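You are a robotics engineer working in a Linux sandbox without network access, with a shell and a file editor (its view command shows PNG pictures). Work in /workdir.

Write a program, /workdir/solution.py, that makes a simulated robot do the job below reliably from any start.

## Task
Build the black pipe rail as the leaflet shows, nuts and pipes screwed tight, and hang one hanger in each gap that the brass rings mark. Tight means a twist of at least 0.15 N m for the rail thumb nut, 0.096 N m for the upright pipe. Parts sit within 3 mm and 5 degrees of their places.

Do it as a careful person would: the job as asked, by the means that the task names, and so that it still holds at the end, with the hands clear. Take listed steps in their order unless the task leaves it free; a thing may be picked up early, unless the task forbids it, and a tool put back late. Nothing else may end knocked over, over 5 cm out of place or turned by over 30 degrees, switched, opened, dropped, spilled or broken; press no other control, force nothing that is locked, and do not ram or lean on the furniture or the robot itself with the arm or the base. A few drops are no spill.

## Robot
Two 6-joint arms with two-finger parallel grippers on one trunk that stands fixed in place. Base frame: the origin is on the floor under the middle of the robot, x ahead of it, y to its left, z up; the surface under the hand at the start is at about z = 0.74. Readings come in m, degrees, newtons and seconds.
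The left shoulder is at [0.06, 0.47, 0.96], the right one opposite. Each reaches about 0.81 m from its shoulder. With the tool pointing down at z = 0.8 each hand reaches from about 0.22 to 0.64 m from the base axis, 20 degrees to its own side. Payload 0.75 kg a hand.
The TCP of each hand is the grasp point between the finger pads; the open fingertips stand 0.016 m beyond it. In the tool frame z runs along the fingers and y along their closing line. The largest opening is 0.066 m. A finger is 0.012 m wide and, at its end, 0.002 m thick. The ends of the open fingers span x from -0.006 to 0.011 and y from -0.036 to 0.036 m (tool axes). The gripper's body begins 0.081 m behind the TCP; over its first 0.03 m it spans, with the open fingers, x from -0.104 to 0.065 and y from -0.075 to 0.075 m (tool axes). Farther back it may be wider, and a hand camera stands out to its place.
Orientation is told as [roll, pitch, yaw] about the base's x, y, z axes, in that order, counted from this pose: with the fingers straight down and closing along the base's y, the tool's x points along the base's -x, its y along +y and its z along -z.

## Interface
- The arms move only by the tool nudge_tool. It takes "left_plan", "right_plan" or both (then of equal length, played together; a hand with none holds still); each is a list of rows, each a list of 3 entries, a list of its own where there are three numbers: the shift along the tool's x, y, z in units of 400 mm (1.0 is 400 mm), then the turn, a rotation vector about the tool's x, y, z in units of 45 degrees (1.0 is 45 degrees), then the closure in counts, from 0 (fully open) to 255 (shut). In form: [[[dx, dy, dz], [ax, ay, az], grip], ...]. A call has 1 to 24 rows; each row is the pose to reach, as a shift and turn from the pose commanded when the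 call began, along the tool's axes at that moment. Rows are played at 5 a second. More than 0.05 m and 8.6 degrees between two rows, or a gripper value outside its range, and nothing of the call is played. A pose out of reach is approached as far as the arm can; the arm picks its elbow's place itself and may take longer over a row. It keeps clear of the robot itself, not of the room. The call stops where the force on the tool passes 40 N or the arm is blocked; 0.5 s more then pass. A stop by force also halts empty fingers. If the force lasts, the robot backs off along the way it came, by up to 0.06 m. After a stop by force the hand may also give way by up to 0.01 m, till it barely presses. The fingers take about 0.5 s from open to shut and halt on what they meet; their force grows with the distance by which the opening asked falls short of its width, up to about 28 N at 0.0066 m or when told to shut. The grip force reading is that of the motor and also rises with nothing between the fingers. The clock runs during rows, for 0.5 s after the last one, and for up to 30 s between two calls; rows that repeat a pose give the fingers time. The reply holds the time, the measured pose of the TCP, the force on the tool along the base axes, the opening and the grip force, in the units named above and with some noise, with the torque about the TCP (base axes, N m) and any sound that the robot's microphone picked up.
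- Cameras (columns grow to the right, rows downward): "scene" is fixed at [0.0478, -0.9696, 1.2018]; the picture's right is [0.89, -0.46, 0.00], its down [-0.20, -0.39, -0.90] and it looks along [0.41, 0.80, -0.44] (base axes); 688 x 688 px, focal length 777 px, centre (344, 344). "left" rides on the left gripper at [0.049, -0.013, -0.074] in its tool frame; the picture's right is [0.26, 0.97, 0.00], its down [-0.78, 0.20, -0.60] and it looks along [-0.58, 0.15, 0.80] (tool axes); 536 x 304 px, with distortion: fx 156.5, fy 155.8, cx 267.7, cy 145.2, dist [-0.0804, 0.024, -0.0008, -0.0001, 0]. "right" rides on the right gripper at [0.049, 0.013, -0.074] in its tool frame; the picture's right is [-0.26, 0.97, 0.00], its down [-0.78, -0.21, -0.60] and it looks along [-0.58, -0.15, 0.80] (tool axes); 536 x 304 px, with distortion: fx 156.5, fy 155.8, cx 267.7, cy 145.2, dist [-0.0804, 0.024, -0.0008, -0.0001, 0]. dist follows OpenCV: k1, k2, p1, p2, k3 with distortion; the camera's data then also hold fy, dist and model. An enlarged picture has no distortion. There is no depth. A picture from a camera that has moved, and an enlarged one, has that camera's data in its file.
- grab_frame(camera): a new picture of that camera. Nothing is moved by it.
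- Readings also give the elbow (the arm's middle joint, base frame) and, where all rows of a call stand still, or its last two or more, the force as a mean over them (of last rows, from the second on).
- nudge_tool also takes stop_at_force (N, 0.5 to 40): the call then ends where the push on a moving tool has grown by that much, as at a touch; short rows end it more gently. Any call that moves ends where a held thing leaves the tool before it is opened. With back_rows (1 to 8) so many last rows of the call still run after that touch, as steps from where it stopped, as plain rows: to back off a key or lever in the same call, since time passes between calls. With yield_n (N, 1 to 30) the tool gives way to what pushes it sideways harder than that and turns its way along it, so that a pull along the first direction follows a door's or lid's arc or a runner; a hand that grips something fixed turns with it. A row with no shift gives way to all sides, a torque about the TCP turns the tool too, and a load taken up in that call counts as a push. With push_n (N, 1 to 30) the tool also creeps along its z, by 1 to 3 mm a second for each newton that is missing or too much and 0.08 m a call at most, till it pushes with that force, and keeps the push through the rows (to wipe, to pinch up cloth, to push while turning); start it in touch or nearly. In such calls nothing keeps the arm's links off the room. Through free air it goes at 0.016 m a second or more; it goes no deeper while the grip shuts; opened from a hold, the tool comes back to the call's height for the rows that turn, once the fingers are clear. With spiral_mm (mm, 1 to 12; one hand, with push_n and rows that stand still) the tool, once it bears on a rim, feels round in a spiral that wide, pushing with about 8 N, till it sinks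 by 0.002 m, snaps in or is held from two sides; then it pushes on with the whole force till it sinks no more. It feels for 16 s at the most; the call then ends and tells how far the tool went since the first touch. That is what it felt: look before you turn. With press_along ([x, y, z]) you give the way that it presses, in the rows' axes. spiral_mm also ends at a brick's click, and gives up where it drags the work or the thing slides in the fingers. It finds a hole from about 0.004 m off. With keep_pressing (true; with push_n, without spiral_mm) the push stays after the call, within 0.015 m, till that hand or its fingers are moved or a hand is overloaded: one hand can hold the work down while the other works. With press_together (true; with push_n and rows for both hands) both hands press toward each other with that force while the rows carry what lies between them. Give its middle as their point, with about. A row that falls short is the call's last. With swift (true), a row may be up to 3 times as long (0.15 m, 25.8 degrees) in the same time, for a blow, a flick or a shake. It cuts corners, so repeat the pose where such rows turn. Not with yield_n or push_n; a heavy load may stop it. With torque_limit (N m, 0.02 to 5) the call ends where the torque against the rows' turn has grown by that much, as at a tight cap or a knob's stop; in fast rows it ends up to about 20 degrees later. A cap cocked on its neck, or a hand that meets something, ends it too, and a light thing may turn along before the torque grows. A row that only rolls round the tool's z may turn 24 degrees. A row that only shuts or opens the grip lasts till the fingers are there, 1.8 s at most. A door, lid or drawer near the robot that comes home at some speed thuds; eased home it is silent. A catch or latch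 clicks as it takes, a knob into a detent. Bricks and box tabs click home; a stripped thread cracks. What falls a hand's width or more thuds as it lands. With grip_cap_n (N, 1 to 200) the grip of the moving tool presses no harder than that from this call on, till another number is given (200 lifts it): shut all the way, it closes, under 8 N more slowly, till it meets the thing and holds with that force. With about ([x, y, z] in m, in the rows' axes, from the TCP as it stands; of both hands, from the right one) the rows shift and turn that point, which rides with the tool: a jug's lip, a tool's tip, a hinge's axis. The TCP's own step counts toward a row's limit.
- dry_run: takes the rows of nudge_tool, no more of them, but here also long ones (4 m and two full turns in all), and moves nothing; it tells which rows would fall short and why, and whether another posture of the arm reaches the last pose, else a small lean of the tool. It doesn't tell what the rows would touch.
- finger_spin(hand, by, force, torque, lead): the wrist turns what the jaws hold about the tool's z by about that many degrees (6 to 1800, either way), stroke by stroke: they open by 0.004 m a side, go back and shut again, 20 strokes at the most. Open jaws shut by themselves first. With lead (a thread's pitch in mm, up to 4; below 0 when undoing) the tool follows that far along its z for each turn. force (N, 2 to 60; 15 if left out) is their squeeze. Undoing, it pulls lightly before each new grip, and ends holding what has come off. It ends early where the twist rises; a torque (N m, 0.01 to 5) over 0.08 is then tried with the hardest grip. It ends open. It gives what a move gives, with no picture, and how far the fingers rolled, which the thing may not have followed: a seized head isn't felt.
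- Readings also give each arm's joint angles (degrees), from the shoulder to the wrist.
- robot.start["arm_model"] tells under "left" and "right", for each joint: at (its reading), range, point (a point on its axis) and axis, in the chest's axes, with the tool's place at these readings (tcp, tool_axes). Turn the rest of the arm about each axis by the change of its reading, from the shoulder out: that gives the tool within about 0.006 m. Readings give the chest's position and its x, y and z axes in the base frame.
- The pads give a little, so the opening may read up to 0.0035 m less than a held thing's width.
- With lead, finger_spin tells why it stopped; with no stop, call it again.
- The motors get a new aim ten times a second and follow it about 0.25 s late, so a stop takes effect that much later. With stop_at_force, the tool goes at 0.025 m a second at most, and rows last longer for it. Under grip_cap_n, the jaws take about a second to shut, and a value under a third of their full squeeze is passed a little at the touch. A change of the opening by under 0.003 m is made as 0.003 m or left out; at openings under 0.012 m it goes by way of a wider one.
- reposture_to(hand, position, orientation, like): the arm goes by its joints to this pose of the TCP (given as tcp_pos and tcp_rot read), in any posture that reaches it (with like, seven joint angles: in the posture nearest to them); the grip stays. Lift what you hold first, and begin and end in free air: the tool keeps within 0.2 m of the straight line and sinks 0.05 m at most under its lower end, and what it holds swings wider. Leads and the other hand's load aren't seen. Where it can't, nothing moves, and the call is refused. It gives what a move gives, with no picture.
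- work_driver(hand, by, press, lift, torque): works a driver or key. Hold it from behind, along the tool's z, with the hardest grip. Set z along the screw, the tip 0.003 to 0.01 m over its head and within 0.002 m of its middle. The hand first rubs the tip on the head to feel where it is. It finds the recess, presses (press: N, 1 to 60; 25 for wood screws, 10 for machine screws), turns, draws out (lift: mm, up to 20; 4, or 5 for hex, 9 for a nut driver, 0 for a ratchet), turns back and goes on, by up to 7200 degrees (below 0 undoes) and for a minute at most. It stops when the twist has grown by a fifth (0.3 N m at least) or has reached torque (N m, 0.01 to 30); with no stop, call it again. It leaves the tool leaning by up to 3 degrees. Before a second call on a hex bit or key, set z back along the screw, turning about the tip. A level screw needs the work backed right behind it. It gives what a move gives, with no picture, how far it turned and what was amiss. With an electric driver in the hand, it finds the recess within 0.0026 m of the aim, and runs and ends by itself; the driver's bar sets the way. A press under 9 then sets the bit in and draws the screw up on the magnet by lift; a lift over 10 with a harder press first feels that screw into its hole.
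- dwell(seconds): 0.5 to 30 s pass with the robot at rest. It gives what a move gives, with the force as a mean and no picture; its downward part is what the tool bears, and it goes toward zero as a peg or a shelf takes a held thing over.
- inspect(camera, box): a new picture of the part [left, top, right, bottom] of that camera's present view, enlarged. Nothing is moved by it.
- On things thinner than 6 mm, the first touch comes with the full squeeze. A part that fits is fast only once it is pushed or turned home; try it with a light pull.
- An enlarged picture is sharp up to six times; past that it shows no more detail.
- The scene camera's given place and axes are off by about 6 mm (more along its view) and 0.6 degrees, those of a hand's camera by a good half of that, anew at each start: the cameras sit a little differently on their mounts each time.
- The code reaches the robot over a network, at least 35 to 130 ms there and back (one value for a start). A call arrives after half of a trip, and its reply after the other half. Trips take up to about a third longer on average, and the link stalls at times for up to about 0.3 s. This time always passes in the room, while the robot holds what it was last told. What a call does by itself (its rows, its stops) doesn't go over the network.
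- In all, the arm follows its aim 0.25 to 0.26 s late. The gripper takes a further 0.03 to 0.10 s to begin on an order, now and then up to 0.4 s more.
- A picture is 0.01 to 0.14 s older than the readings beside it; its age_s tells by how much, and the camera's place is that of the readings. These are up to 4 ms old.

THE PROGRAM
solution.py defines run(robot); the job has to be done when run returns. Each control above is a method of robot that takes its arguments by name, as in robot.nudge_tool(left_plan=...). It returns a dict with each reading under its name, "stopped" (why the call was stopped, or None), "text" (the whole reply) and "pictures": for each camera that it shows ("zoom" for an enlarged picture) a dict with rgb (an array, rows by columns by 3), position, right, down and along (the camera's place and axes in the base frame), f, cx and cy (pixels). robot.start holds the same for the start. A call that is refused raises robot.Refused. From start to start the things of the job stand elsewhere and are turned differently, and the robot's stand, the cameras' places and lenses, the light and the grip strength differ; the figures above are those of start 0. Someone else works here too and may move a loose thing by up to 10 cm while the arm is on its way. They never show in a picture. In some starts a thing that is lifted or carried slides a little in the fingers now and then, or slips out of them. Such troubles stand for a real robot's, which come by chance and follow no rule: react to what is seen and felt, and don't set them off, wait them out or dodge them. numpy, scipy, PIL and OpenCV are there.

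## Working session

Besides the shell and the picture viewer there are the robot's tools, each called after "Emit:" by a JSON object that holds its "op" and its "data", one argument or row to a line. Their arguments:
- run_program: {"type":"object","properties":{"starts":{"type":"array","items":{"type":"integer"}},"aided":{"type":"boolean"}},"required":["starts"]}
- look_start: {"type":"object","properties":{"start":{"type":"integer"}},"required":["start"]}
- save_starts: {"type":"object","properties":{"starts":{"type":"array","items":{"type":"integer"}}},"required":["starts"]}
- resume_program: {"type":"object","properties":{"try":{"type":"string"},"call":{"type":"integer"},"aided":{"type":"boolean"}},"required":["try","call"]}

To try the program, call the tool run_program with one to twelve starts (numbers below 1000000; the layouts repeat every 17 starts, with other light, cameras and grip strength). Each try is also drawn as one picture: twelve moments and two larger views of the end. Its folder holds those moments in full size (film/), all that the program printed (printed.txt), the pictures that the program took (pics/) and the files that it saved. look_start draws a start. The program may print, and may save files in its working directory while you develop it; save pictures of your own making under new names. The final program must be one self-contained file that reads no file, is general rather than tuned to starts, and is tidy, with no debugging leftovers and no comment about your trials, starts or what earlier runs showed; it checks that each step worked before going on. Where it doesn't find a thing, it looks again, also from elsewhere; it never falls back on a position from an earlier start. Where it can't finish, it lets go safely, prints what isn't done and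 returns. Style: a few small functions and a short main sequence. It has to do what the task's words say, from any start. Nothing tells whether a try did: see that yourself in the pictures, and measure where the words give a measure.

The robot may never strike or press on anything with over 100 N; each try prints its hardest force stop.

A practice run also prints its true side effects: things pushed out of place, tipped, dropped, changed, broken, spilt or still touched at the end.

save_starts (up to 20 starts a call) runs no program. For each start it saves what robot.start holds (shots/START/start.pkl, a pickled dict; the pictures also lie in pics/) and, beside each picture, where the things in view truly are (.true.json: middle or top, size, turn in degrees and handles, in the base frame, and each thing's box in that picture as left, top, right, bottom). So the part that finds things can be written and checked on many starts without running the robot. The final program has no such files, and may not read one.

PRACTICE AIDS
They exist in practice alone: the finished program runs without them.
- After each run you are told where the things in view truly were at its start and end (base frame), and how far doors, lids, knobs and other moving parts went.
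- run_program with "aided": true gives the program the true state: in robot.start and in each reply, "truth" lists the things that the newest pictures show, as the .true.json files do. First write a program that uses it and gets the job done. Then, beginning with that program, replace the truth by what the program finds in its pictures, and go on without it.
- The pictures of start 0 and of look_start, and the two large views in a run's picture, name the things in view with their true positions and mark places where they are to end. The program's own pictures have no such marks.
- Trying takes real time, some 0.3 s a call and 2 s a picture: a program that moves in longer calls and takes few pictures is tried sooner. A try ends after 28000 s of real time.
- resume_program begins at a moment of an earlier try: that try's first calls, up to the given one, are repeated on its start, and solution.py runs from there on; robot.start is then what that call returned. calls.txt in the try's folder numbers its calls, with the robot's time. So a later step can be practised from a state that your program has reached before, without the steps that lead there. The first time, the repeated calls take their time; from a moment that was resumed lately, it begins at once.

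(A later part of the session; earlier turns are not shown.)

```bash
cd /workdir/dev; cat task.py
```

```text
from drag import *

# ---------------------------------------------------------------- taking and placing with the right hand; heights are in mm

SAFE = 0.97
PLATFORM = np.array([(0.19, y, z) for y in np.arange(-0.7, 0.7, 0.01) for z in (0.78, 0.83)])
SMALL = "nut", "collar"

# How a part is held: the fingertips' height on it and their offset, its width, the opening, and the hand's turns.
# How it goes in: its turns, its holes, the heights over its place of the rim and of letting go, and the twist that it needs.
Handling = namedtuple("Handling", "tips aside width opening grips turns holes rim lowest torque")
HANDLING = {"flange": Handling(7, -2.5, 27.5, 36, (0, 180), (0, 180), [(0, STUD, 0), (0, -STUD, 0)], 21, -1, 0),
            "nut": Handling(8, -1, 23, 36, ROUND, ROUND, [(0, 0, 0)], 16, 8, 0.15),
            "pipe": Handling(120, -2.5, 16.5, 54, ROUND, ROUND, [(0, 0, 0)], 11, 4, 0.096),
            "collar": Handling(8, -2.5, 24.5, 38, ROUND, ROUND, [(0, 0, 0)], 139, 45, 0),
            "brace": Handling(-6, 10, 43.5, 60, (0, 180), (0, 180), [(POST, 0, 0), (-POST, 0, 0)], 119, -1, 0)}
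def R(a,b): return (to_vector(inv(a)@b)*np.repeat([1e3,1/DEG],3)).round(1)


class Job:
    """The two arms and what is known of the work: the base's pose, what is built on it, and what lies about."""

    def __init__(self, robot):
        self.right, self.left = Arm(robot, "right"), Arm(robot, "left")
        self.base, self.built = pose(0.42, -0.15, TABLE + BOARD, yaw=90), BASE
        self.needed = 2 * ["flange", "nut", "nut", "pipe", "collar"] + ["brace"]
        self.things, self.clutter, self.edge = [], None, None
        self.anchor, self.across, self.next_hanger, self.retrying = None, None, None, False

    def obstacles(self, but=None):
        loose = [apply(T, SHAPES[name].points()) for name, T in self.things if T is not but]
        return np.concatenate(loose + [apply(self.base, self.built.points()), PLATFORM])

    def look_round(self):
        """Finds the loose parts, from other sides too if some are missing."""
        self.things, pictures = [], []
        for turn in (0, 40, -40):
            pictures += survey(self.right, self.base, self.built, self.things, turn)
            if not Counter(self.needed) - Counter(name for name, _ in self.things):
                break
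        self.clutter, self.edge = clutter(pictures, self.base)


def pinch(tips, yaw, aside):
    """The tool's pose in a part's frame with the fingertips at this height."""
    return pose(z=tips * MM, yaw=yaw) @ DOWN @ pose(aside * MM, 0, -16 * MM)


def best_of(arm, tools, opening, points):
    """The index of the tool's pose that is within reach, clear of the points, and turns the wrist least."""
    hand = fingers(opening * MM) + PALM + CAMERA

    def merit(tool):
        angles = arm.angles_for(tool)
        if angles is None or arm.angles_for(above(tool, 40)) is None:
            return -np.inf
        return min(hand.distance(apply(inv(tool), points)), 0.012) - 2e-5 * abs(angles[5])
    return int(np.argmax([merit(tool) for tool in tools]))


def lower(arm, goal, push=9):
    """Steps straight down to the goal, or until something holds the hand up. Gives how many mm it fell short."""
    free, leading, owed = arm.force[2], np.array([0, 1, 1, 0, 1, 0]), 0
    left = (arm.tool[2, 3] - goal[2, 3]) / MM; l0=left
    while left > 0.5 and owed < push and arm.force[2] - free < push:
        aim = max(left - 3.5, -0.5)
        arm.step(above(goal, aim), leading)
        left, leading = (arm.tool[2, 3] - goal[2, 3]) / MM, 1
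        owed = 0.9 * owed + left - aim
    print('  lower %.1f left %.1f owed %.1f dF %.1f'%(l0,left,owed,arm.force[2]-free),arm.miss(goal).round(1))
    return left


def holding(arm):
    """Whether the hand still holds its load."""
    if arm.load and abs(arm.gap / MM - arm.load.width) > 3:
        arm.load = None
    return bool(arm.load)


def seize(arm, name, T, hand, width):
    """Shuts the fingers on the part at T, which they centre, and lifts it. The hand is the tool's intended pose on the part."""
    off = to_vector(inv(T @ hand) @ arm.tool) * (1, 0, 1, 0, 1, 0)
    arm.grip(0)
    arm.load = Load(name, inv(hand @ from_vector(off)), width, arm.tool)
    arm.move(above(arm.tool, 40), 10 * MM)
    if not holding(arm):
        raise Trouble(f"the {name} is not in the hand")


def let_go(arm, opening, rise):
    arm.load = None
    arm.grip(opening, leading=0)
    arm.move(arm.drawn_in(above(arm.tool, rise)), 15 * MM)


def take(job, name, seen):
    """Picks up the part that was seen standing at this pose."""
    arm, how, points = job.right, HANDLING[name], job.obstacles(but=seen)
    job.things = [thing for thing in job.things if thing[1] is not seen]
    tips = max(how.tips, (TRAY_RIM - seen[2, 3]) / MM) if name in SMALL else how.tips
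    hands = [pinch(tips, yaw, how.aside) for yaw in how.grips]
    hand = hands[best_of(arm, [level(seen) @ hand for hand in hands], how.opening, points)]
    over = SHAPES[name].points()[:, 2].max() / MM - tips + 2
    arm.grip(how.opening)
    arm.travel(above(level(seen) @ hand, over + 25), SAFE)
    T, share = sight(arm, SHAPES[name], seen, turns=(-4, 0, 4) if name == "flange" else (0,), spread=(5, 5, 3, 2, 2, 4))
    print('take',name,(T[:3,3]*1e3).round(1),R(level(seen),T),'%.2f'%share)
    if share < 0.55:
        raise Trouble(f"the {name} is no longer where it was")
    arm.arrive(above(level(T) @ hand, over), (1, 2, 1))
    if lower(arm, level(T) @ hand) > 4:
        raise Trouble(f"the fingers do not get round the {name}")
    seize(arm, name, level(T), hand, how.width)


def in_hand(arm):
    """Learns how the load truly sits in the hand; it may have slid, swung or turned between the pads."""
    if not holding(arm):
        raise Trouble("the part has left the hand")
    shape = SHAPES[arm.load.name]
    points = apply(arm.load.held, shape.points())
    points = points[points[:, 0] < 0.04]
    far = norm(points, axis=1)
    details = [points] if far.max() < 0.08 else [points[far < 0.05], points[far > far.max() - 0.04]]
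    pictures = [arm.look(apply(arm.tool, some), 8 * MM) for some in details]
    turns = np.linspace(-12, 12, 2 * int(far.max() / 0.006) + 1)
    T, share = fit(pictures, shape, arm.tool @ arm.load.held, 6, turns, (2, 2, 1, 0.5, 1, 2), arm.tool @ pose(z=12 * MM, roll=90))
    if arm.load.name == "flange":
        T, share = fit(pictures, shape, T, 0, range(-24, 25, 2), (1, 1, 1, 1, 1, 2))
    for k,p in enumerate(pictures): SEEN(arm,p,shape,T,share,k+1-len(pictures))
    d=R(arm.tool @ arm.load.held,T); (abs(d).max()>.8 or share<.6) and print('  inhand',d,'%.2f'%share,arm.gap)
    if share > 0.35:
        arm.load = arm.load._replace(held=inv(arm.tool) @ T)


def tool_for(arm, T):
    """The tool's pose that has the load at T."""
    return T @ inv(arm.load.held)


def carry(job, goal):
    """Takes the load to the tool's goal, no higher than it takes to clear what stands near the way."""
    arm, points = job.right, job.obstacles()
    load = apply(arm.load.held, SHAPES[arm.load.name].points())
    off = cdist(points[:, :2], np.linspace(arm.tool[:2, 3], goal[:2, 3], 30)).min(1)
    tops = [points[off < radius, 2].max(initial=0.785) + more
            for radius, more in ((norm(load[:, :2], axis=1).max() + 0.045, load[:, 2].max() + 0.02), (0.14, -0.04))]
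    arm.travel(goal, max(tops))


def turned_to_suit(job, place, turns):
    """The place on the base, turned in the way that suits the loaded hand best."""
    arm, how = job.right, HANDLING[job.right.load.name]
    places = [place @ pose(yaw=yaw) for yaw in turns]
    tools = [tool_for(arm, above(job.base @ T, how.lowest * (place[2, 3] > 0.01))) for T in places]
    return places[best_of(arm, tools, how.opening, job.obstacles())]


def set_down(job):
    """Stands the load on a free spot of the base."""
    arm, name = job.right, job.right.load.name
    spots = [pose(x, y, SEAT) for x in (0, -0.05, 0.05) for y in (-0.03, 0.03)]
    taken = [middle_of(*thing) for thing in job.things] + [(0, 0)]
    spot = max(spots, key=lambda T: min(norm(taken - (job.base @ T)[:2, 3], axis=1).min(), 0.04))
    goal = tool_for(arm, job.base @ turned_to_suit(job, spot, ROUND))
    carry(job, above(goal, 25))
    arm.arrive(above(goal, 5), (3, 2, 2))
    lower(arm, above(goal, -2), 6)
    job.things.append((name, level(arm.tool @ arm.load.held)))
    let_go(arm, HANDLING[name].opening, 45)


# ---------------------------------------------------------------- sliding the base to where the arms reach it

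def slide(job, handles, holds, opening, misplaced):
    """Pulls the base by the handles until it is placed well enough; small parts in its way ride on it."""
    arm, obstacles = job.right, job.clutter.copy()
    for name, T in job.things:
        if name in SMALL and T[2, 3] < job.base[2, 3] - 0.01:
            obstacles[norm(cells_in(T), axis=-1) < 0.02] *= 0.1
    for _ in range(16):
        obstacles[beyond_box(cells_in(job.base), 0.34, 0.14) < 0] = 0
        plan = plan_slide(obstacles, job.base, handles, arm.pivots[0, :2], misplaced)
        print('base',job.base[:2,3].round(3),round(yaw_of(job.base)),'off %.3f'%misplaced(np.array([[*job.base[:2,3],yaw_of(job.base)]]))[0],'plan',''.join(str(norm(handles-m[:2],axis=1).argmin()) for m in plan))
        if not len(plan):
            break
        path = first_pull(job.base, plan)
        for name, T in list(job.things):
            if name in SMALL and not aboard(job.base, T) and any(aboard(base, T, 0.025) for base in path):
                take(job, name, T)
                set_down(job)
        pull(arm, holds(arm, path, plan[0, :2]), opening)
        before, job.base = job.base, find_base(arm, job.built, path[-1])
        job.things = [(name, job.base @ inv(before) @ T if aboard(before, T) else T) for name, T in job.things]


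def slide_to_right_hand(job):
    slide(job, STUDS, stud_holds, 26, lambda places: overreach(places, job.right, [(POST, 0), (-POST, 0)], 0.535, (-3, 22), job.edge))
    job.base = job.anchor = job.base @ pose(yaw=180 * (job.base[0, 0] < 0))


def slide_to_left_hand(job):
    wrists = [(0.081, 0.174), (-0.081, 0.174)]
    slide(job, BRACE_ENDS, brace_holds, 60, lambda places: overreach(places, job.left, wrists, 0.565, (8, 25), job.edge))


# ---------------------------------------------------------------- building with the right hand

def picture_of_end(job, screen):
    """A picture of the end of the work that the right camera faces; the screen, in the tool's frame, hides some of it."""
    arm, points = job.right, job.built.points()
    end = np.sign(apply(inv(job.base) @ arm.tool, (-0.05, 0, 0))[0])
    return arm.look(apply(job.base, points[end * points[:, 0] > 0.08]), 15 * MM, screen)


def refit_base(job, pictures, place):
    """Learns the base's pose anew from pictures taken near the place."""
    for span, turns in (10, (-2, 0, 2)), (35, range(-9, 10, 3)):
        T, share = fit(pictures, job.built, job.base, span, turns, (5, 5, 1.5, 0.2, 0.2, 2), job.base @ place)
        for k,p in enumerate(pictures): SEEN(job.right,p,job.built,T,share,k+1-len(pictures))
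        d=R(job.base@place,T@place); (abs(d).max()>1 or share<.6) and print('  post',d,'%.2f'%share)
        if share > 0.55:
            break
    if share < 0.45:
        raise Trouble("the base is not where it was")
    job.base = level(T)


def depth(job, place):
    """How far the higher hole of the held part is past its rim."""
    arm, how = job.right, HANDLING[job.right.load.name]
    off = inv(job.base @ place) @ arm.tool @ arm.load.held
    return how.rim - apply(off, how.holes)[:, 2].max() / MM if norm(off[:2, 3]) < 0.012 else -np.inf


def enter(job, place):
    """Looks at the place from both sides, then brings the held part a little way past the rim; on the rim, it feels for the hole."""
    arm, name = job.right, job.right.load.name
    rim, pictures = HANDLING[name].rim, []
    for aside in [(-0.06, 0.14), (-0.06, -0.11)] if name == "brace" else [(-0.04, 0.04), (-0.04, -0.06)]:
        view = arm.drawn_in(tool_for(arm, above(job.base @ place, rim + 25)) @ pose(*aside))
        arm.move(view) if pictures else carry(job, view)
        pictures.append(picture_of_end(job, SHAPES[name].at(arm.load.held)))
    in_hand(arm)
    refit_base(job, pictures, place)
    arm.arrive(tool_for(arm, above(job.base @ place, rim + 1.5)))
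    print('  at',R(job.base@place,arm.tool@arm.load.held))
    if lower(arm, tool_for(arm, above(job.base @ place, rim - 7))) > 3.5 and name not in ("pipe", "brace"):
        arm.play([arm.angles + arm.slack] * 2, may_stop=True, push_n=8, spiral_mm=4)
        print('  spiral',R(job.base@place,arm.tool@arm.load.held),arm.force)


def sink(job, place):
    """Levels and lowers the part that has entered; where it jams, it is eased up again."""
    arm = job.right
    goal = above(job.base @ place, HANDLING[arm.load.name].lowest)
    goal[:2, 3] = (arm.tool @ arm.load.held)[:2, 3]
    if lower(arm, tool_for(arm, goal)) > 3.5:
        arm.move(above(arm.tool, 14), 5 * MM)
        arm.move(above(arm.tool, -4), 5 * MM)


def put(job, name, place):
    """Fetches a part, unless it is in the hand, and lowers it to its place. Gives the pose at which it is held there."""
    arm, how = job.right, HANDLING[name]
    if not holding(arm):
        loose = [T for thing, T in job.things if thing == name and T[2, 2] > 0.9]
        if not loose:
            raise Trouble(f"no {name} is to be seen")
        take(job, name, max(loose, key=lambda T: T[1, 3]))
    place = turned_to_suit(job, place, how.turns)
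    for _ in range(8):
        (enter if depth(job, place) < 3.5 else sink)(job, place)
        in_hand(arm)
        print('  in',R(job.base@place,arm.tool@arm.load.held))
        if depth(job, place) > how.rim - how.lowest - 3.5:
            return level(arm.tool @ arm.load.held)
    raise Trouble(f"the {name} does not go in")


def regrip(arm, name, T, wrist):
    """Lets go of the part near T, turns the wrist back above it, and takes it anew on the wrist's axis. Gives its pose."""
    how = HANDLING[name]
    let_go(arm, how.opening, 24)
    arm.roll(wrist - arm.angles[5], torque_limit=0.4)
    T, share = sight(arm, SHAPES[name], T, 5, spread=(1.5, 1.5, 2, 0.5, 0.5, 0.1))
    if share < 0.5:
        raise Trouble(f"the {name} is not where it was left")
    goal = pose(*T[:3, 3], yaw=yaw_of(arm.tool @ DOWN)) @ pinch(max(how.tips, 16), 0, 0)
    arm.arrive(goal, (0.9, 1.1, 1))
    print('  regrip %.2f'%share,arm.miss(goal).round(1),end='')
    if abs(arm.grip(0) - how.width) > 3:
        raise Trouble(f"the fingers missed the {name}")
    return level(T)


def wring(arm, steps):
    """Turns on in small steps while the fingers slip, but not till they walk off. Gives the second highest twist."""
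    arm.step(above(arm.tool, -1), leading=0)
    start, gap, twists = arm.tool[:2, 3], arm.gap, []
    while len(twists) < 2 or len(twists) < steps and norm(arm.tool[:2, 3] - start) < 2 * MM and arm.gap > gap - 1 * MM:
        arm.roll(6)
        twists.append(arm.twist)
    print(twists,end='')
    return sorted(twists)[-2]


def screw(job, name, T, place):
    """Turns the part at T in, stroke by stroke, until it takes well over its twist. Nuts are drawn toward where the base should stay."""
    arm, running, peaks, wrist = job.right, [], [], -165
    T[2, 3] = min(T[2, 3], (job.base @ place)[2, 3] + THREAD)
    for _ in range(24):
        T = regrip(arm, name, T, wrist)
        print((inv(job.base@place)@T)[:3,3].round(4)*1e3,end=' ')
        if not peaks:
            drift = (T - job.anchor @ place)[:2, 3] * (name == "nut" and len(running) > 0)
            arm.step(pose(*-unit(drift) * min(norm(drift), 4 * MM), -2 * MM) @ arm.tool, leading=0)
        if peaks or arm.roll(120 - arm.angles[5], 13, torque_limit=0.06):
            peak = wring(arm, 4 if peaks else 6) - np.mean(running + [0.13])
            peaks = peaks + [peak] if peak > 0.05 else []
        else:
            running.append(arm.twist); print('free',arm.twist,end='')
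        print()
        if len(peaks) > 3 or len(peaks) > 1 and max(peaks) > 1.3 * HANDLING[name].torque:
            return
        crosswise = arm.angles[5] + yaw_of(inv(job.base) @ arm.tool @ DOWN) - 105
        wrist = (crosswise + 165) % 180 - 165 if peaks else -165
    raise Trouble(f"the {name} does not get tight")


def part_at(job, name, place):
    """Looks from above for a part on its place. Gives its pose, or None."""
    arm = job.right
    refit_base(job, [picture_of_end(job, SHAPES[name].at(inv(arm.tool) @ job.base @ place))], place)
    T, share = sight(arm, SHAPES[name], job.base @ place, 4, load=job.built.at(inv(arm.tool) @ job.base), spread=(1, 1, 3, 3, 3, 2))
    print(name,R(job.base@place,T),'%.2f'%share,'drift',R(job.anchor,job.base)[[0,1,5]])
    return T if share > 0.45 else None


def seated(job, place, T):
    off = to_vector(inv(job.base @ place) @ T)
    return norm(off[:2]) < 3 * MM and abs(off[2]) < 4 * MM and norm(off[3:5]) < 5 * DEG


def fit_part(job, name, place):
    """Puts a part on its place on the base, screws it tight if it has a thread, and checks it."""
    arm, how, T = job.right, HANDLING[name], None
    clear = max(how.rim - how.lowest - how.tips + 15, 45)
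    if job.retrying and not holding(arm):
        views = [above(job.base @ place @ pinch(how.tips, yaw, 0), how.lowest + clear) for yaw in how.grips]
        arm.travel(views[best_of(arm, views, OPEN, job.obstacles())], SAFE)
        T = part_at(job, name, place)
    if T is not None:
        job.things = [thing for thing in job.things if norm(thing[1][:2, 3] - T[:2, 3]) > 0.015]
        if not how.torque and not seated(job, place, T):
            take(job, name, T)
    if T is None or arm.load:
        T = put(job, name, place)
    if how.torque:
        screw(job, name, T, place)
    let_go(arm, how.width + 5 if name == "flange" else how.opening, clear)
    T = part_at(job, name, place)
    if T is None or not seated(job, place, T):
        raise Trouble(f"the {name} does not sit on its place")
    job.built += SHAPES[name].at(place)
    job.needed.remove(name)
```

```bash
cd /workdir/dev; cat left.py main.py go.py dbg.py sum.py
```

```text
from task import *

# ---------------------------------------------------------------- the left hand's work, watched by the right camera

REST = {"left": hand_pose(0.3, 0.3, 1.05), "right": hand_pose(0.3, -0.5, 1.05)}
LOOKOUTS = [(0.38, 0.22, -90), (0.44, 0.30, -90), (0.34, 0.14, -90), (0.36, 0.24, 0), (0.46, 0.16, 0)]
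RAIL_PLACE = pose(z=143 * MM)
GAPS = 0.081, 0.048, 0.016, -0.016, -0.048, -0.081
THROAT = [(-54, 58), (-42, 62), (-36, 63.5), (-30, 65), (-24, 67), (-19, 69.5), (-14, 72.5), (-9.5, 75.3), (-6, 78), (-3.5, 81), (-1.5, 84.5)]
HIGH = 1.0


def backed(tool, mm):
    return tool @ pose(z=-mm * MM)


def calibrate_left(job):
    job.right.travel(REST["right"], 1.05)
    job.across = calibrate(job.left, job.built, job.base, 0.22, 40) @ inv(job.base)


def find_rail(arm):
    for x, y, yaw in LOOKOUTS:
        arm.travel(hand_pose(x, y, 1.02, yaw, -5), 1.02)
        for guess in spots(arm.look(), RAIL_LOOK, (AREA[..., 0] > 0.24) & (AREA[..., 1] > 0)):
            T, share = sight(arm, RAIL, guess, 20, turns=(-2, 0, 2))
            print('rail',(T[:3,3]*1e3).round(1),'%.1f %.2f'%(yaw_of(T),share))
            if share > 0.45:
                return T
    raise Trouble("the rail is not to be seen")


def find_hanger(arm):
    """The first of the hangers that stand in the row."""
    for x, y, yaw in LOOKOUTS:
        arm.travel(hand_pose(x, y, 1.02, yaw, -5), 1.02)
        middle = pose(0.39, 0.17, TRAY, yaw=90)
        picture = arm.look(apply(middle, [(0.14 * i, 0.2 * j, 0) for i in (1, -1) for j in (1, -1)]))
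        T, share = fit([picture], HANGER, search([picture], HANGER, middle, (110, 220, 0), range(-9, 10, 3), 1.5), 4)
        row = [fit([picture], HANGER, T @ pose(y=0.034 * k), 8, spread=(5, 3, 1, 1, 0.5, 1)) for k in range(5, -1, -1)]
        print('row',(T[:3,3]*1e3).round(1),'%.2f'%share,np.round([s for _,s in row],2)); SEEN(arm,picture,HANGER,T,share)
        if share > 0.52:
            return next((other for other, share in row if share > 0.47), T)
    raise Trouble("no hanger is to be seen")


def take_left(arm, name, T, hand, width):
    """Closes in along the fingers, grips and lifts."""
    arm.move(backed(T @ hand, 32), 10 * MM)
    if not arm.trace([backed(T @ hand, mm) for mm in (25, 18, 12, 6, 0)]):
        raise Trouble("the left hand is held up")
    seize(arm, name, T, hand, width); print('  lifted',arm.gap,arm.force)


def fetch_rail(arm):
    T, hand = find_rail(arm), pose(0.018, 0, 0.028, roll=-55) @ DOWN @ pose(z=-7 * MM)
    arm.grip(27)
    arm.travel(backed(level(T) @ hand, 45), HIGH)
    T0=T
    T, share = sight(arm, RAIL, T, 8, spread=(2, 3, 3, 1, 0.5, 1)); print('  near',R(T0,T),'%.2f'%share)
    if share < 0.4:
        raise Trouble("the rail is no longer where it was")
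    take_left(arm, "rail", T, hand, 16.5)


def fetch_hanger(job):
    arm, T = job.left, find_hanger(job.left) if job.next_hanger is None else job.next_hanger
    job.next_hanger = None
    hands = [hand_pose(-1 * MM, 0, 45 * MM, 180, tilt) @ pose(-3 * MM, 0, -16 * MM) for tilt in (54, 48, 42)]
    hand = next((hand for hand in hands if arm.angles_for(T @ hand @ pose(yaw=-4)) is not None), hands[-1])
    arm.grip(18)
    for aside, span, spread in (pose(0.02, 0.06, 0.03), 8, (5, 2, 2, 1, 0.5, 1)), (pose(), 3, (0.5, 2, 1, 1, 0.3, 1)):
        arm.travel(backed(T @ aside @ hand, 45), 0.85 + 3 * aside[2, 3])
        T0=T
        T, share = sight(arm, HANGER, T, span, spread=spread); print('  side',R(T0,T),'%.2f'%share)
        if share < 0.4:
            raise Trouble("the hanger is no longer where it was")
    take_left(arm, "hanger", T, hand, 4.5)
    job.next_hanger = level(T) @ pose(y=-0.034)


def ends_of(shape, lowest):
    points = shape.points()
    return [points[(end * points[:, 0] > 0.08) & (points[:, 2] > lowest)] for end in (1, -1)]


def watch_from(job, x, azimuth, tilt, details):
    """Aims the right camera at the rail's place, x along it, and learns the base's pose from there."""
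    view = job.base @ hand_pose(0, 0, 0, azimuth, tilt)
    eye = apply(job.base, (x, 0, 0.157)) - 0.26 * view[:3, :3] @ unit(np.array([-0.18, 0, 1]))
    view[:3, 3] += eye - (view @ job.right.mount)[:3, 3]
    job.right.travel(job.right.drawn_in(view), HIGH)
    T, share = sight(job.right, job.built, job.base, 8, details, spread=(3, 3, 2, 0.02, 0.02, 0.5))
    print('  watch',R(job.base,T),'%.2f'%share)
    if share < 0.4:
        raise Trouble("the base is not where it was")
    job.base = level(T)


def watched(job, shape, spread, details=None):
    """Learns how the load truly sits in the left hand. Tells whether it was seen."""
    arm = job.left
    arm.settle()
    if not holding(arm):
        raise Trouble("the part has left the hand")
    hand = inv(job.across) @ arm.tool
    screen = (fingers(arm.gap).at(hand) + job.built.at(job.base)).at(inv(job.right.tool))
    T, share = sight(job.right, shape, hand @ arm.load.held, 8, details, screen, turns=np.arange(-14, 15), spread=spread,
                     pivot=hand @ pose(z=10 * MM, roll=90))
    print('  watched',R(hand@arm.load.held,T),'%.2f'%share,'at',R(job.base,T))
    if share > 0.4:
        arm.load = arm.load._replace(held=inv(hand) @ T)
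    return share > 0.4


def left_goal(job, place):
    return tool_for(job.left, job.across @ job.base @ place)


def off_place(job, place):
    """The pose of the left hand's load as seen from a place."""
    return inv(job.across @ job.base @ place) @ job.left.tool @ job.left.load.held


def rail_at(job):
    """How far the rail is shifted and turned off its place, or None if it is not there."""
    watch_from(job, 0, 80, 25, ends_of(job.built, 0.03))
    T, share = sight(job.right, RAIL, job.base @ RAIL_PLACE, 4, ends_of(RAIL, -1), spread=(1, 1, 2, 8, 1, 0.5))
    print('rail sits',R(job.base@RAIL_PLACE,T),'%.2f'%share)
    return to_vector(inv(job.base @ RAIL_PLACE) @ T) if share > 0.4 else None


def put_rail(job):
    arm, view = job.left, (RAIL, (3, 3, 2, 1, 3, 3), ends_of(RAIL, -1))
    if not holding(arm):
        fetch_rail(arm)
    watch_from(job, 0, 80, 25, ends_of(job.built, 0.1))
    for _ in range(5):
        arm.travel(left_goal(job, above(RAIL_PLACE, 38)), HIGH)
        if not watched(job, *view):
            raise Trouble("the rail is not seen in the hand")
        arm.arrive(left_goal(job, above(RAIL_PLACE, 19)), (0.8, 2.5, 0.4))
        watched(job, *view)
        lower(arm, left_goal(job, above(RAIL_PLACE, 1)), 11)
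        watched(job, *view)
        if apply(off_place(job, RAIL_PLACE), [(POST, 0, 0), (-POST, 0, 0)])[:, 2].max() < 6 * MM:
            arm.load = None
            arm.grip(50, leading=0)
            return arm.move(backed(arm.tool, 55), 10 * MM)
        arm.move(above(arm.tool, 25), 8 * MM)
    raise Trouble("the rail does not go onto the pipes")


def fit_rail(job):
    if not job.retrying or holding(job.left) or rail_at(job) is None:
        put_rail(job)
    straighten_rail(job)
    job.built += RAIL.at(RAIL_PLACE)


def straighten_rail(job):
    """The rail can jam aslant on the pipes; a pinch at an elbow sets it upright."""
    arm = job.right
    for end in (-1, -1, 1, -1):
        off = rail_at(job)
        if off is None:
            raise Trouble("the rail is not on the pipes")
        if abs(off[2]) < 2.5 * MM and abs(off[3]) < 3 * DEG:
            return
        hold = job.base @ pose(end * 0.119) @ RAIL_PLACE @ pinch(21, 0, -3)
        arm.grip(50)
        arm.travel(above(hold, 30), HIGH)
        arm.arrive(hold)
        arm.grip(0)
        let_go(arm, OPEN, 50)
    raise Trouble("the rail does not stand upright")


def hooked(x, ahead, up, lean=0):
    """A hanger's place at x along the rail, with the rail's middle at these mm of its outline."""
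    return RAIL_PLACE @ pose(x, 0, 28 * MM, pitch=lean, yaw=90) @ pose(-ahead * MM, 0, -up * MM)


def threading(job, x):
    """The hanger's places on its way over the rail, leaning as far as the elbow and the wrist need to stay bent."""
    def path(lean):
        return [hooked(x + ahead * MM / 5, ahead, up, lean) for ahead, up in THROAT]

    def ease(lean):
        first, last = (job.left.angles_for(left_goal(job, path(lean)[k])) for k in (0, -1))
        return -np.inf if first is None or last is None else min(last[2] - 42, 2 * (first[4] - 12), 0) - 0.3 * abs(lean)
    lean=max(range(-10, 21, 5), key=ease); print('  lean',lean,round(ease(lean),1))
    return path(max(range(-10, 21, 5), key=ease))


def hook_over(job, x):
    """Threads the held hanger over the rail, or draws it back out. Tells whether it is over."""
    arm, view = job.left, (HANGER, (4, 4, 1, 1, 1, 4))
    arm.travel(left_goal(job, threading(job, x)[0]), 0.96)
    if not watched(job, *view):
        raise Trouble("the hanger is not seen in the hand")
    path = threading(job, x)
    for stretch in path[:5], path[5:]:
        arm.trace([left_goal(job, place) for place in stretch])
        watched(job, *view)
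    ahead, aside, up = apply(inv(off_place(job, RAIL_PLACE)), (x, 0, 28 * MM)) / MM
    if ahead > -6 and up > 77 and abs(aside) < 8:
        return True
    arm.trace([left_goal(job, place) for place in path[-3::-1]])
    return False


def watch_gap(job, x):
    points = job.built.points()
    watch_from(job, x, 40, 50, [points[(points[:, 2] > 0.1) & (points[:, 0] > x - 0.05)]])


def hanger_in(job, x):
    """The pose on the base of the hanger that hangs in the gap at x, or None."""
    job.right.robot.dwell(seconds=2)
    T, share = sight(job.right, HANGER, job.base @ hooked(x, 0, 91), 10, load=job.built.at(inv(job.right.tool) @ job.base))
    print('hung',R(job.base@hooked(x,0,91),T),'%.2f'%share)
    return inv(job.base) @ T if share > 0.4 else None


def hang(job, x):
    arm, T = job.left, None
    if job.retrying and not holding(arm):
        watch_gap(job, x)
        T = hanger_in(job, x)
    if T is None:
        if not holding(arm):
            fetch_hanger(job)
        watch_gap(job, x)
        if not any(hook_over(job, x) for _ in range(4)):
            raise Trouble("the hanger does not go over the rail")
        arm.load = None
        arm.grip(18)
        arm.move(pose(*0.055 * job.base[:3, 1]) @ arm.tool, 10 * MM)
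        T = hanger_in(job, x)
    if T is None:
        raise Trouble("the hanger does not hang")
    job.built += Shape(solids=HANGER.at(T).solids)
from left import *

# ---------------------------------------------------------------- the whole job


def calibrate_right(job):
    job.left.move(REST["left"])
    job.base = calibrate(job.right, BASE, find_base(job.right, BASE, job.base))
    job.look_round()


def withdraw(arm):
    """Frees the hand from the work and takes it to its rest, with its load if it has one."""
    if not holding(arm):
        arm.grip(arm.gap / MM + 10, leading=0)
        arm.move(arm.drawn_in(backed(arm.tool, 45)), 15 * MM)
    arm.travel(REST[arm.side], 1.05)
    if not arm.load:
        arm.grip(OPEN)


def put_back(arm):
    arm.travel(above(arm.load.home, 30), 1.05)
    arm.arrive(above(arm.load.home, 20), (1, 2, 2))
    lower(arm, arm.load.home)
    arm.load = None


def recover(job, afresh):
    """Takes stock after a step has failed; to begin afresh, the hands put their loads back."""
    for arm in job.left, job.right:
        if holding(arm) and afresh:
            put_back(arm)
        withdraw(arm)
    if not job.right.load:
        job.base, job.next_hanger = find_base(job.right, job.built, job.base), None
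        if job.needed and job.clutter is not None:
            job.look_round()


def attempt(job, step, *details):
    """Tries a step several times. Tells whether it worked."""
    for k in range(6):
        job.retrying = k > 0
        try:
            if job.retrying:
                recover(job, k > 1)
            step(job, *details)
            return True
        except (Trouble, job.right.robot.Refused) as trouble:
            print("Trouble:", trouble)
    return False


def clear_hands(job):
    for arm in job.left, job.right:
        if holding(arm):
            put_back(arm)
        withdraw(arm)


ENDS = POST, -POST
STEPS = [("finding the base", calibrate_right),
         ("sliding the base within the right hand's reach", slide_to_right_hand),
         *[("a flange", fit_part, "flange", pose(x, 0, SEAT)) for x in ENDS],
         *[("a thumb nut", fit_part, "nut", pose(x, y, SEAT + 5 * MM)) for x in ENDS for y in (STUD, -STUD)],
         *[("a pipe", fit_part, "pipe", pose(x, 0, SEAT + 6 * MM)) for x in ENDS],
         *[("a collar", fit_part, "collar", pose(x, 0, SEAT + 17 * MM)) for x in ENDS],
         ("the brace", fit_part, "brace", pose(z=SEAT + 37 * MM)),
         ("sliding the base within the left hand's reach", slide_to_left_hand),
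         ("finding the base with the left camera", calibrate_left),
         ("the top rail", fit_rail),
         *[("a hanger", hang, x) for x in GAPS],
         ("the last check of the top rail", straighten_rail)]


def run(robot):
    job, steps = Job(robot), list(STEPS)
    while steps and attempt(job, *steps[0][1:]):
        steps.pop(0)
    try:
        clear_hands(job)
    except (Trouble, robot.Refused) as trouble:
        print("The hands are not clear:", trouble)
    print("Not done: " + ", ".join(step[0] for step in steps) if steps else "Done.")
from exp import wrap, say
from rec import keep, restore
import main
from main import *
def go(robot,run=None,k=0,last=99,tries=3):
    if run: job=restore(robot,run,'%02d'%(k-1)); job.right.note(robot.start); job.left.note(robot.start)
    else: job=Job(robot)
    for i in range(k,min(last+1,len(STEPS))):
        name,f,*args=STEPS[i]; print('>>',i,name)
        for n in range(tries):
            job.retrying=n>0
            try:
                if n: recover(job,n>1)
                f(job,*args); break
            except (Trouble,robot.Refused) as e:
                import traceback
                print('TROUBLE call',robot.n,repr(e),' < '.join(f.name for f in traceback.extract_tb(e.__traceback__)[:0:-1]))
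        else: print('FAILED',i,name); return
        keep(job,'%02d'%i)
    if last>=len(STEPS)-1: clear_hands(job)
    print('DONE')
from geo import *
import pickle
np.set_printoptions(precision=2,suppress=True,linewidth=170)
U=np.repeat([1e3,1/DEG],3)
def tool(r,side='right'): return pose(*r[side+'_tcp_pos'],*r[side+'_tcp_rot'])@DOWN
def campose(p):
    T=np.eye(4); T[:3,:3]=Rotation.from_matrix(np.array([p['right'],p['down'],p['along']]).T).as_matrix(); T[:3,3]=p['position']; return T
def draw(pic,items,text='',sc=1.5,gamma=0.7):
    im=cv2.resize((255*(pic.rgb/255.)**gamma).astype(np.uint8),None,fx=sc,fy=sc,interpolation=cv2.INTER_CUBIC)
    for k,(shape,T) in enumerate(items):
        P,_=pic.edges(shape,T)
        for u,v in pic.pixels(apply(T,P)): cv2.circle(im,(int(((u+.5)*sc-.5)*16),int(((v+.5)*sc-.5)*16)),14,[(255,0,0),(0,90,255),(255,0,255)][k%3],-1,cv2.LINE_AA,4)
    cv2.putText(im,text,(3,14),0,0.5,(255,0,255),1); return im
def sheet(ims,cols=2,name='a'):
    H=max(i.shape[0] for i in ims); W=max(i.shape[1] for i in ims); M=np.zeros((H*((len(ims)+cols-1)//cols),W*cols,3),np.uint8)
    for k,i in enumerate(ims): M[k//cols*H:k//cols*H+i.shape[0],k%cols*W:k%cols*W+i.shape[1]]=i
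    cv2.imwrite(f'/workdir/tmp/{name}.png',M[...,::-1])
def fit_dims(make,d0,items,sd=1.0,reaches=(8,6,4,3,2,2),spread=(5,5,5,3,3,3)):
    """items: list of ([pictures],T). make(dims)->Shape with a fixed number of points"""
    d0=np.array(d0,float); nd=len(d0); x=np.zeros(nd+6*len(items))
    sp=np.r_[np.broadcast_to(sd,nd),np.tile(np.array(spread)/U,len(items))]
    for reach in reaches:
        S=make(d0+x[:nd]); pairs=[]
        for k,(pics,T0) in enumerate(items):
            T=T0@from_vector(x[nd+6*k:nd+6*k+6])
            for p in pics:
                eye=apply(inv(T),p.camera[:3,3]); P,t=S.outline(eye); seen=p.shows(apply(T,P))&~S.hides(P,eye)
                if not seen.any(): continue
                W=apply(T,P[seen]); uv=p.pixels(W); n=p.normals(W,t[seen]@T[:3,:3].T); o,w=p.nearest_edges(uv,n,reach)
                pairs.append((k,p,eye,seen,uv+o[:,None]*n,n,w))
        cache={}
        def misses(x):
            key=x[:nd].tobytes()
            if key not in cache: cache[key]=make(d0+x[:nd])
            S=cache[key]
            return np.concatenate([((p.pixels(apply(items[k][1]@from_vector(x[nd+6*k:nd+6*k+6]),S.outline(eye)[0][seen]))-uv)*n).sum(1) for k,p,eye,seen,uv,n,w in pairs])
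        x,cov=adjust(misses,np.concatenate([p[-1] for p in pairs]),x,sp,reach)
    print('dims',d0+x[:nd],'+-',np.sqrt(np.diag(cov))[:nd],'med %.2f'%np.median(abs(misses(x))))
    return make(d0+x[:nd]),[T@from_vector(x[nd+6*k:nd+6*k+6]) for k,(p,T) in enumerate(items)]
"""sum.py RUNPREFIX: one line per start (per step: seconds, e=entries, s=spirals, T=troubles), then the troubles"""
import sys,glob,re
for d in sorted(glob.glob('/workdir/runs/'+sys.argv[1]+'*')):
    L=open(d+'/out.txt').read().split('\n'); o=[]; tr=[]; t0=0; cur=None; drift=''
    for i,l in enumerate(L):
        if l.startswith('>>'): cur=dict(k=l.split()[1],e=0,s=0,T=0,p=0,w=0)
        elif l.startswith('  at '): cur['e']+=1
        elif l.startswith('  spiral'): cur['s']+=1
        elif l.startswith('  pulled'): cur['p']+=1
        elif l.startswith(('TROUBLE','EXC','FAILED')): cur['T']+=1; tr.append('    %s L%d %s'%(cur['k'],i+1,l.replace('Trouble','').replace('TROUBLE call','@')[:170]))
        elif re.search('thud|crack|out of reach',l): tr.append('    %s L%d %s'%(cur['k'],i+1,l[:150]))
        elif l.startswith('== '):
            t=float(re.search(r't=(\d+)',l)[1]); o.append(cur['k']+':%d'%(t-t0)+''.join(c+str(cur[c]) for c in 'pesT' if cur[c]>(c=='e'))); t0=t
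        if 'drift' in l: drift=l.split('drift')[1]
    print(d.split('/')[-1],' '.join(o),'drift',drift,L[-2][:10]); tr and print('\n'.join(tr))
```

```bash
cd /workdir/runs; sed -n '1,14p;36,48p;108,122p' 042_start147/out.txt | cut -c1-220; echo ======152; sed -n '1,16p;52,64p' 042_start152/out.txt | cut -c1-220
```

```text
>> 0 finding the base
cal 8 [0.26 0.45 0.78] [-1.28  0.47 -0.91  1.82  1.22 -1.72  0.2   3.07 -2.83  0.17  0.3  -0.06] [2.5 7.6 0.7 0.6]
survey b(368,-524) c(270,-282) c(421,-426) f(324,-448) f(328,-357) n(267,-217) n(226,-463) n(253,-334) n(250,-377) p(495,-367) p(491,-456)
== 00: call 103 t=112 cpu=35 18:51
>> 1 sliding the base within the right hand's reach
base [ 0.4  -0.11] 95 off 0.296 plan 222222221111111333333333333
  pulled [ 7. -4. -5.] [ 5.9  9.5 -6.6] gap 0.0076 0.0073
base [ 0.33 -0.12] 114 off 0.189 plan 111111111333333333333
  pulled [-1. -5. -0.] [-8.3 -6.2 -1.2] gap 0.0053 0.0053
base [ 0.39 -0.11] 136 off 0.122 plan 000222222222222
  pulled [  6. -12.  -1.] [-7.1 -9.6  0.2] gap 0.0059 0.0059
base [ 0.39 -0.08] 145 off 0.096 plan 222222222222
take nut [ 266.6 -218.3  740.3] [-0.5 -0.5  0.2  0.2 -0.3  0. ] 0.86
  lower 8.2 left -0.6 owed -0.0 dF 1.3 [0.4 0.6 0.2]
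take flange [ 323.8 -449.4  744.8] [-0.5  0.2  0.5 -0.1  0.1  0.3] 0.65
  lower 11.8 left -0.3 owed -1.4 dF -1.7 [0.6 0.3 0.3]
  inhand [ 1.2 -0.   0.2 -0.  -0.3 -0.1] 0.58 0.0272
  at [-0.4  0.5 23.1 -0.1  0.1 -0.3]
  lower 9.0 left -0.6 owed -0.5 dF 1.6 [0.8 0.6 0.3]
  inhand [  0.    0.    0.1   0.1   0.1 -18. ] 0.51 0.0272
  in [  0.3   0.5  12.8   0.4   0.2 -17.9]
TROUBLE call 309 Refused('row 1 steps farther than a row can; nothing moved') _answer < call < g < play < step < lower < sink < put < fit_part
  inhand [ 0.1  0.   0.   0.3 -0.4 18.4] 0.60 0.0272
  post [-0.2 -1.3 -0.3  0.  -0.1  0.2] 0.80
  at [ 0.7 -0.  22.4 -0.1  0.1 -0.2]
  lower 8.4 left 0.3 owed 0.6 dF -0.7 [0.3 0.3 0.2]
  in [-0.2  0.  13.8  0.2 -0.  -0. ]
[0.31, 0.21, 0.15, 0.16, 0.32, 0.26]
  regrip 0.71 [0.2 0.9 0.2][ 0.6 -0.4 -1. ] [0.28, 0.16, 0.28, 0.39]
  regrip 0.72 [0.6 0.2 0.3][ 0.5  0.  -1.2] [0.27, 0.15, 0.14, 0.38]
  regrip 0.69 [0.9 0.3 0.3][ 0.8 -0.1 -0.9] [0.31, 0.24, 0.19, 0.33]
nut [ 0.2  0.1 -0.7 -0.  -0.1 -0. ] 0.84 drift [-1.1 -2.2 -0. ]
== 06: call 831 t=1160 cpu=71 19:11
>> 7 a thumb nut
take nut [ 226.2 -463.1  744.2] [ 0.1 -0.   1.2 -0.3 -0.  -0. ] 0.63
  lower 35.9 left 35.1 owed 11.4 dF -1.4 [ 6.2 35.1  1.2]
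TROUBLE call 854 Trouble('the fingers do not get round the nut') take < put < fit_part
TROUBLE call 858 Refused('row 1 steps farther than a row can; nothing moved') _answer < call < g < play < grip < withdraw < recover
TROUBLE call 862 Refused('row 1 steps farther than a row can; nothing moved') _answer < call < g < play < grip < withdraw < recover
FAILED 7 a thumb nut
======152
>> 0 finding the base
cal 11 [0.22 0.38 0.7 ] [ 1.51  0.04  0.05 -2.89  0.5   1.39 -2.13 -4.47  0.02 -0.21 -0.18 -0.03] [  6.6 -15.2  -0.2  -0.3]
survey b(354,-609) c(270,-324) c(390,-445) f(316,-444) f(310,-536) n(245,-504) n(239,-421) n(222,-323) n(232,-549) p(474,-545) p(482,-455)
== 00: call 100 t=112 cpu=31 18:51
>> 1 sliding the base within the right hand's reach
base [ 0.38 -0.2 ] 7 off 0.006 plan 
== 01: call 100 t=112 cpu=35 18:51
>> 2 a flange
take flange [ 316.5 -444.2  743.4] [-0.1 -0.4  0.3 -0.   0.  -0.1] 0.77
  lower 11.9 left -1.4 owed -0.5 dF 0.3 [1.1 1.4 0.2]
  ! 115 row 1 (right hand): the held thing left the tool
TROUBLE call 115 Trouble('stopped in row 1 (right hand): the held thing left the tool') play < follow < move < travel < carry < enter < put < fit_part
survey b(354,-609) c(270,-325) c(389,-446) f(316,-443) f(310,-536) n(240,-420) n(244,-504) n(222,-324) n(232,-549) p(474,-545) p(482,-455)
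flange [-0.9  0.3 -1.   0.3  0.1 -0.2] 0.07 drift [-0.1  0.5 -0.1]
take flange [ 317.1 -444.2  743. ] [-0.8 -0.2 -0.7  0.  -0.  -0. ] 0.78
  lower 11.0 left -1.0 owed 0.3 dF 0.2 [0.7 1.  0.2]
[0.35, 0.41, 0.47, 0.37]
  regrip 0.78 [0.7 1.1 0.4][ 0.  -4.7 -0.4] [0.26, 0.15, 0.31, 0.41]
  post [-0.  -4.7 -0.3 -0.  -0.  -1.3] 0.74
nut [ 0.1 -0.1 -0.1 -0.   0.1 -0. ] 0.78 drift [-1.  -2.9 -1. ]
== 04: call 455 t=575 cpu=57 18:58
>> 5 a thumb nut
take nut [ 240.4 -420.6  742.3] [ 0.3  0.3  0.9 -0.  -0.5  0. ] 0.78
  lower 47.1 left 48.7 owed 10.8 dF -6.3 [17.9 48.7  4.3]
TROUBLE call 477 Trouble('the fingers do not get round the nut') take < put < fit_part
TROUBLE call 481 Refused('row 1 steps farther than a row can; nothing moved') _answer < call < g < play < grip < withdraw < recover
TROUBLE call 485 Refused('row 1 steps farther than a row can; nothing moved') _answer < call < g < play < grip < withdraw < recover
FAILED 5 a thumb nut
```

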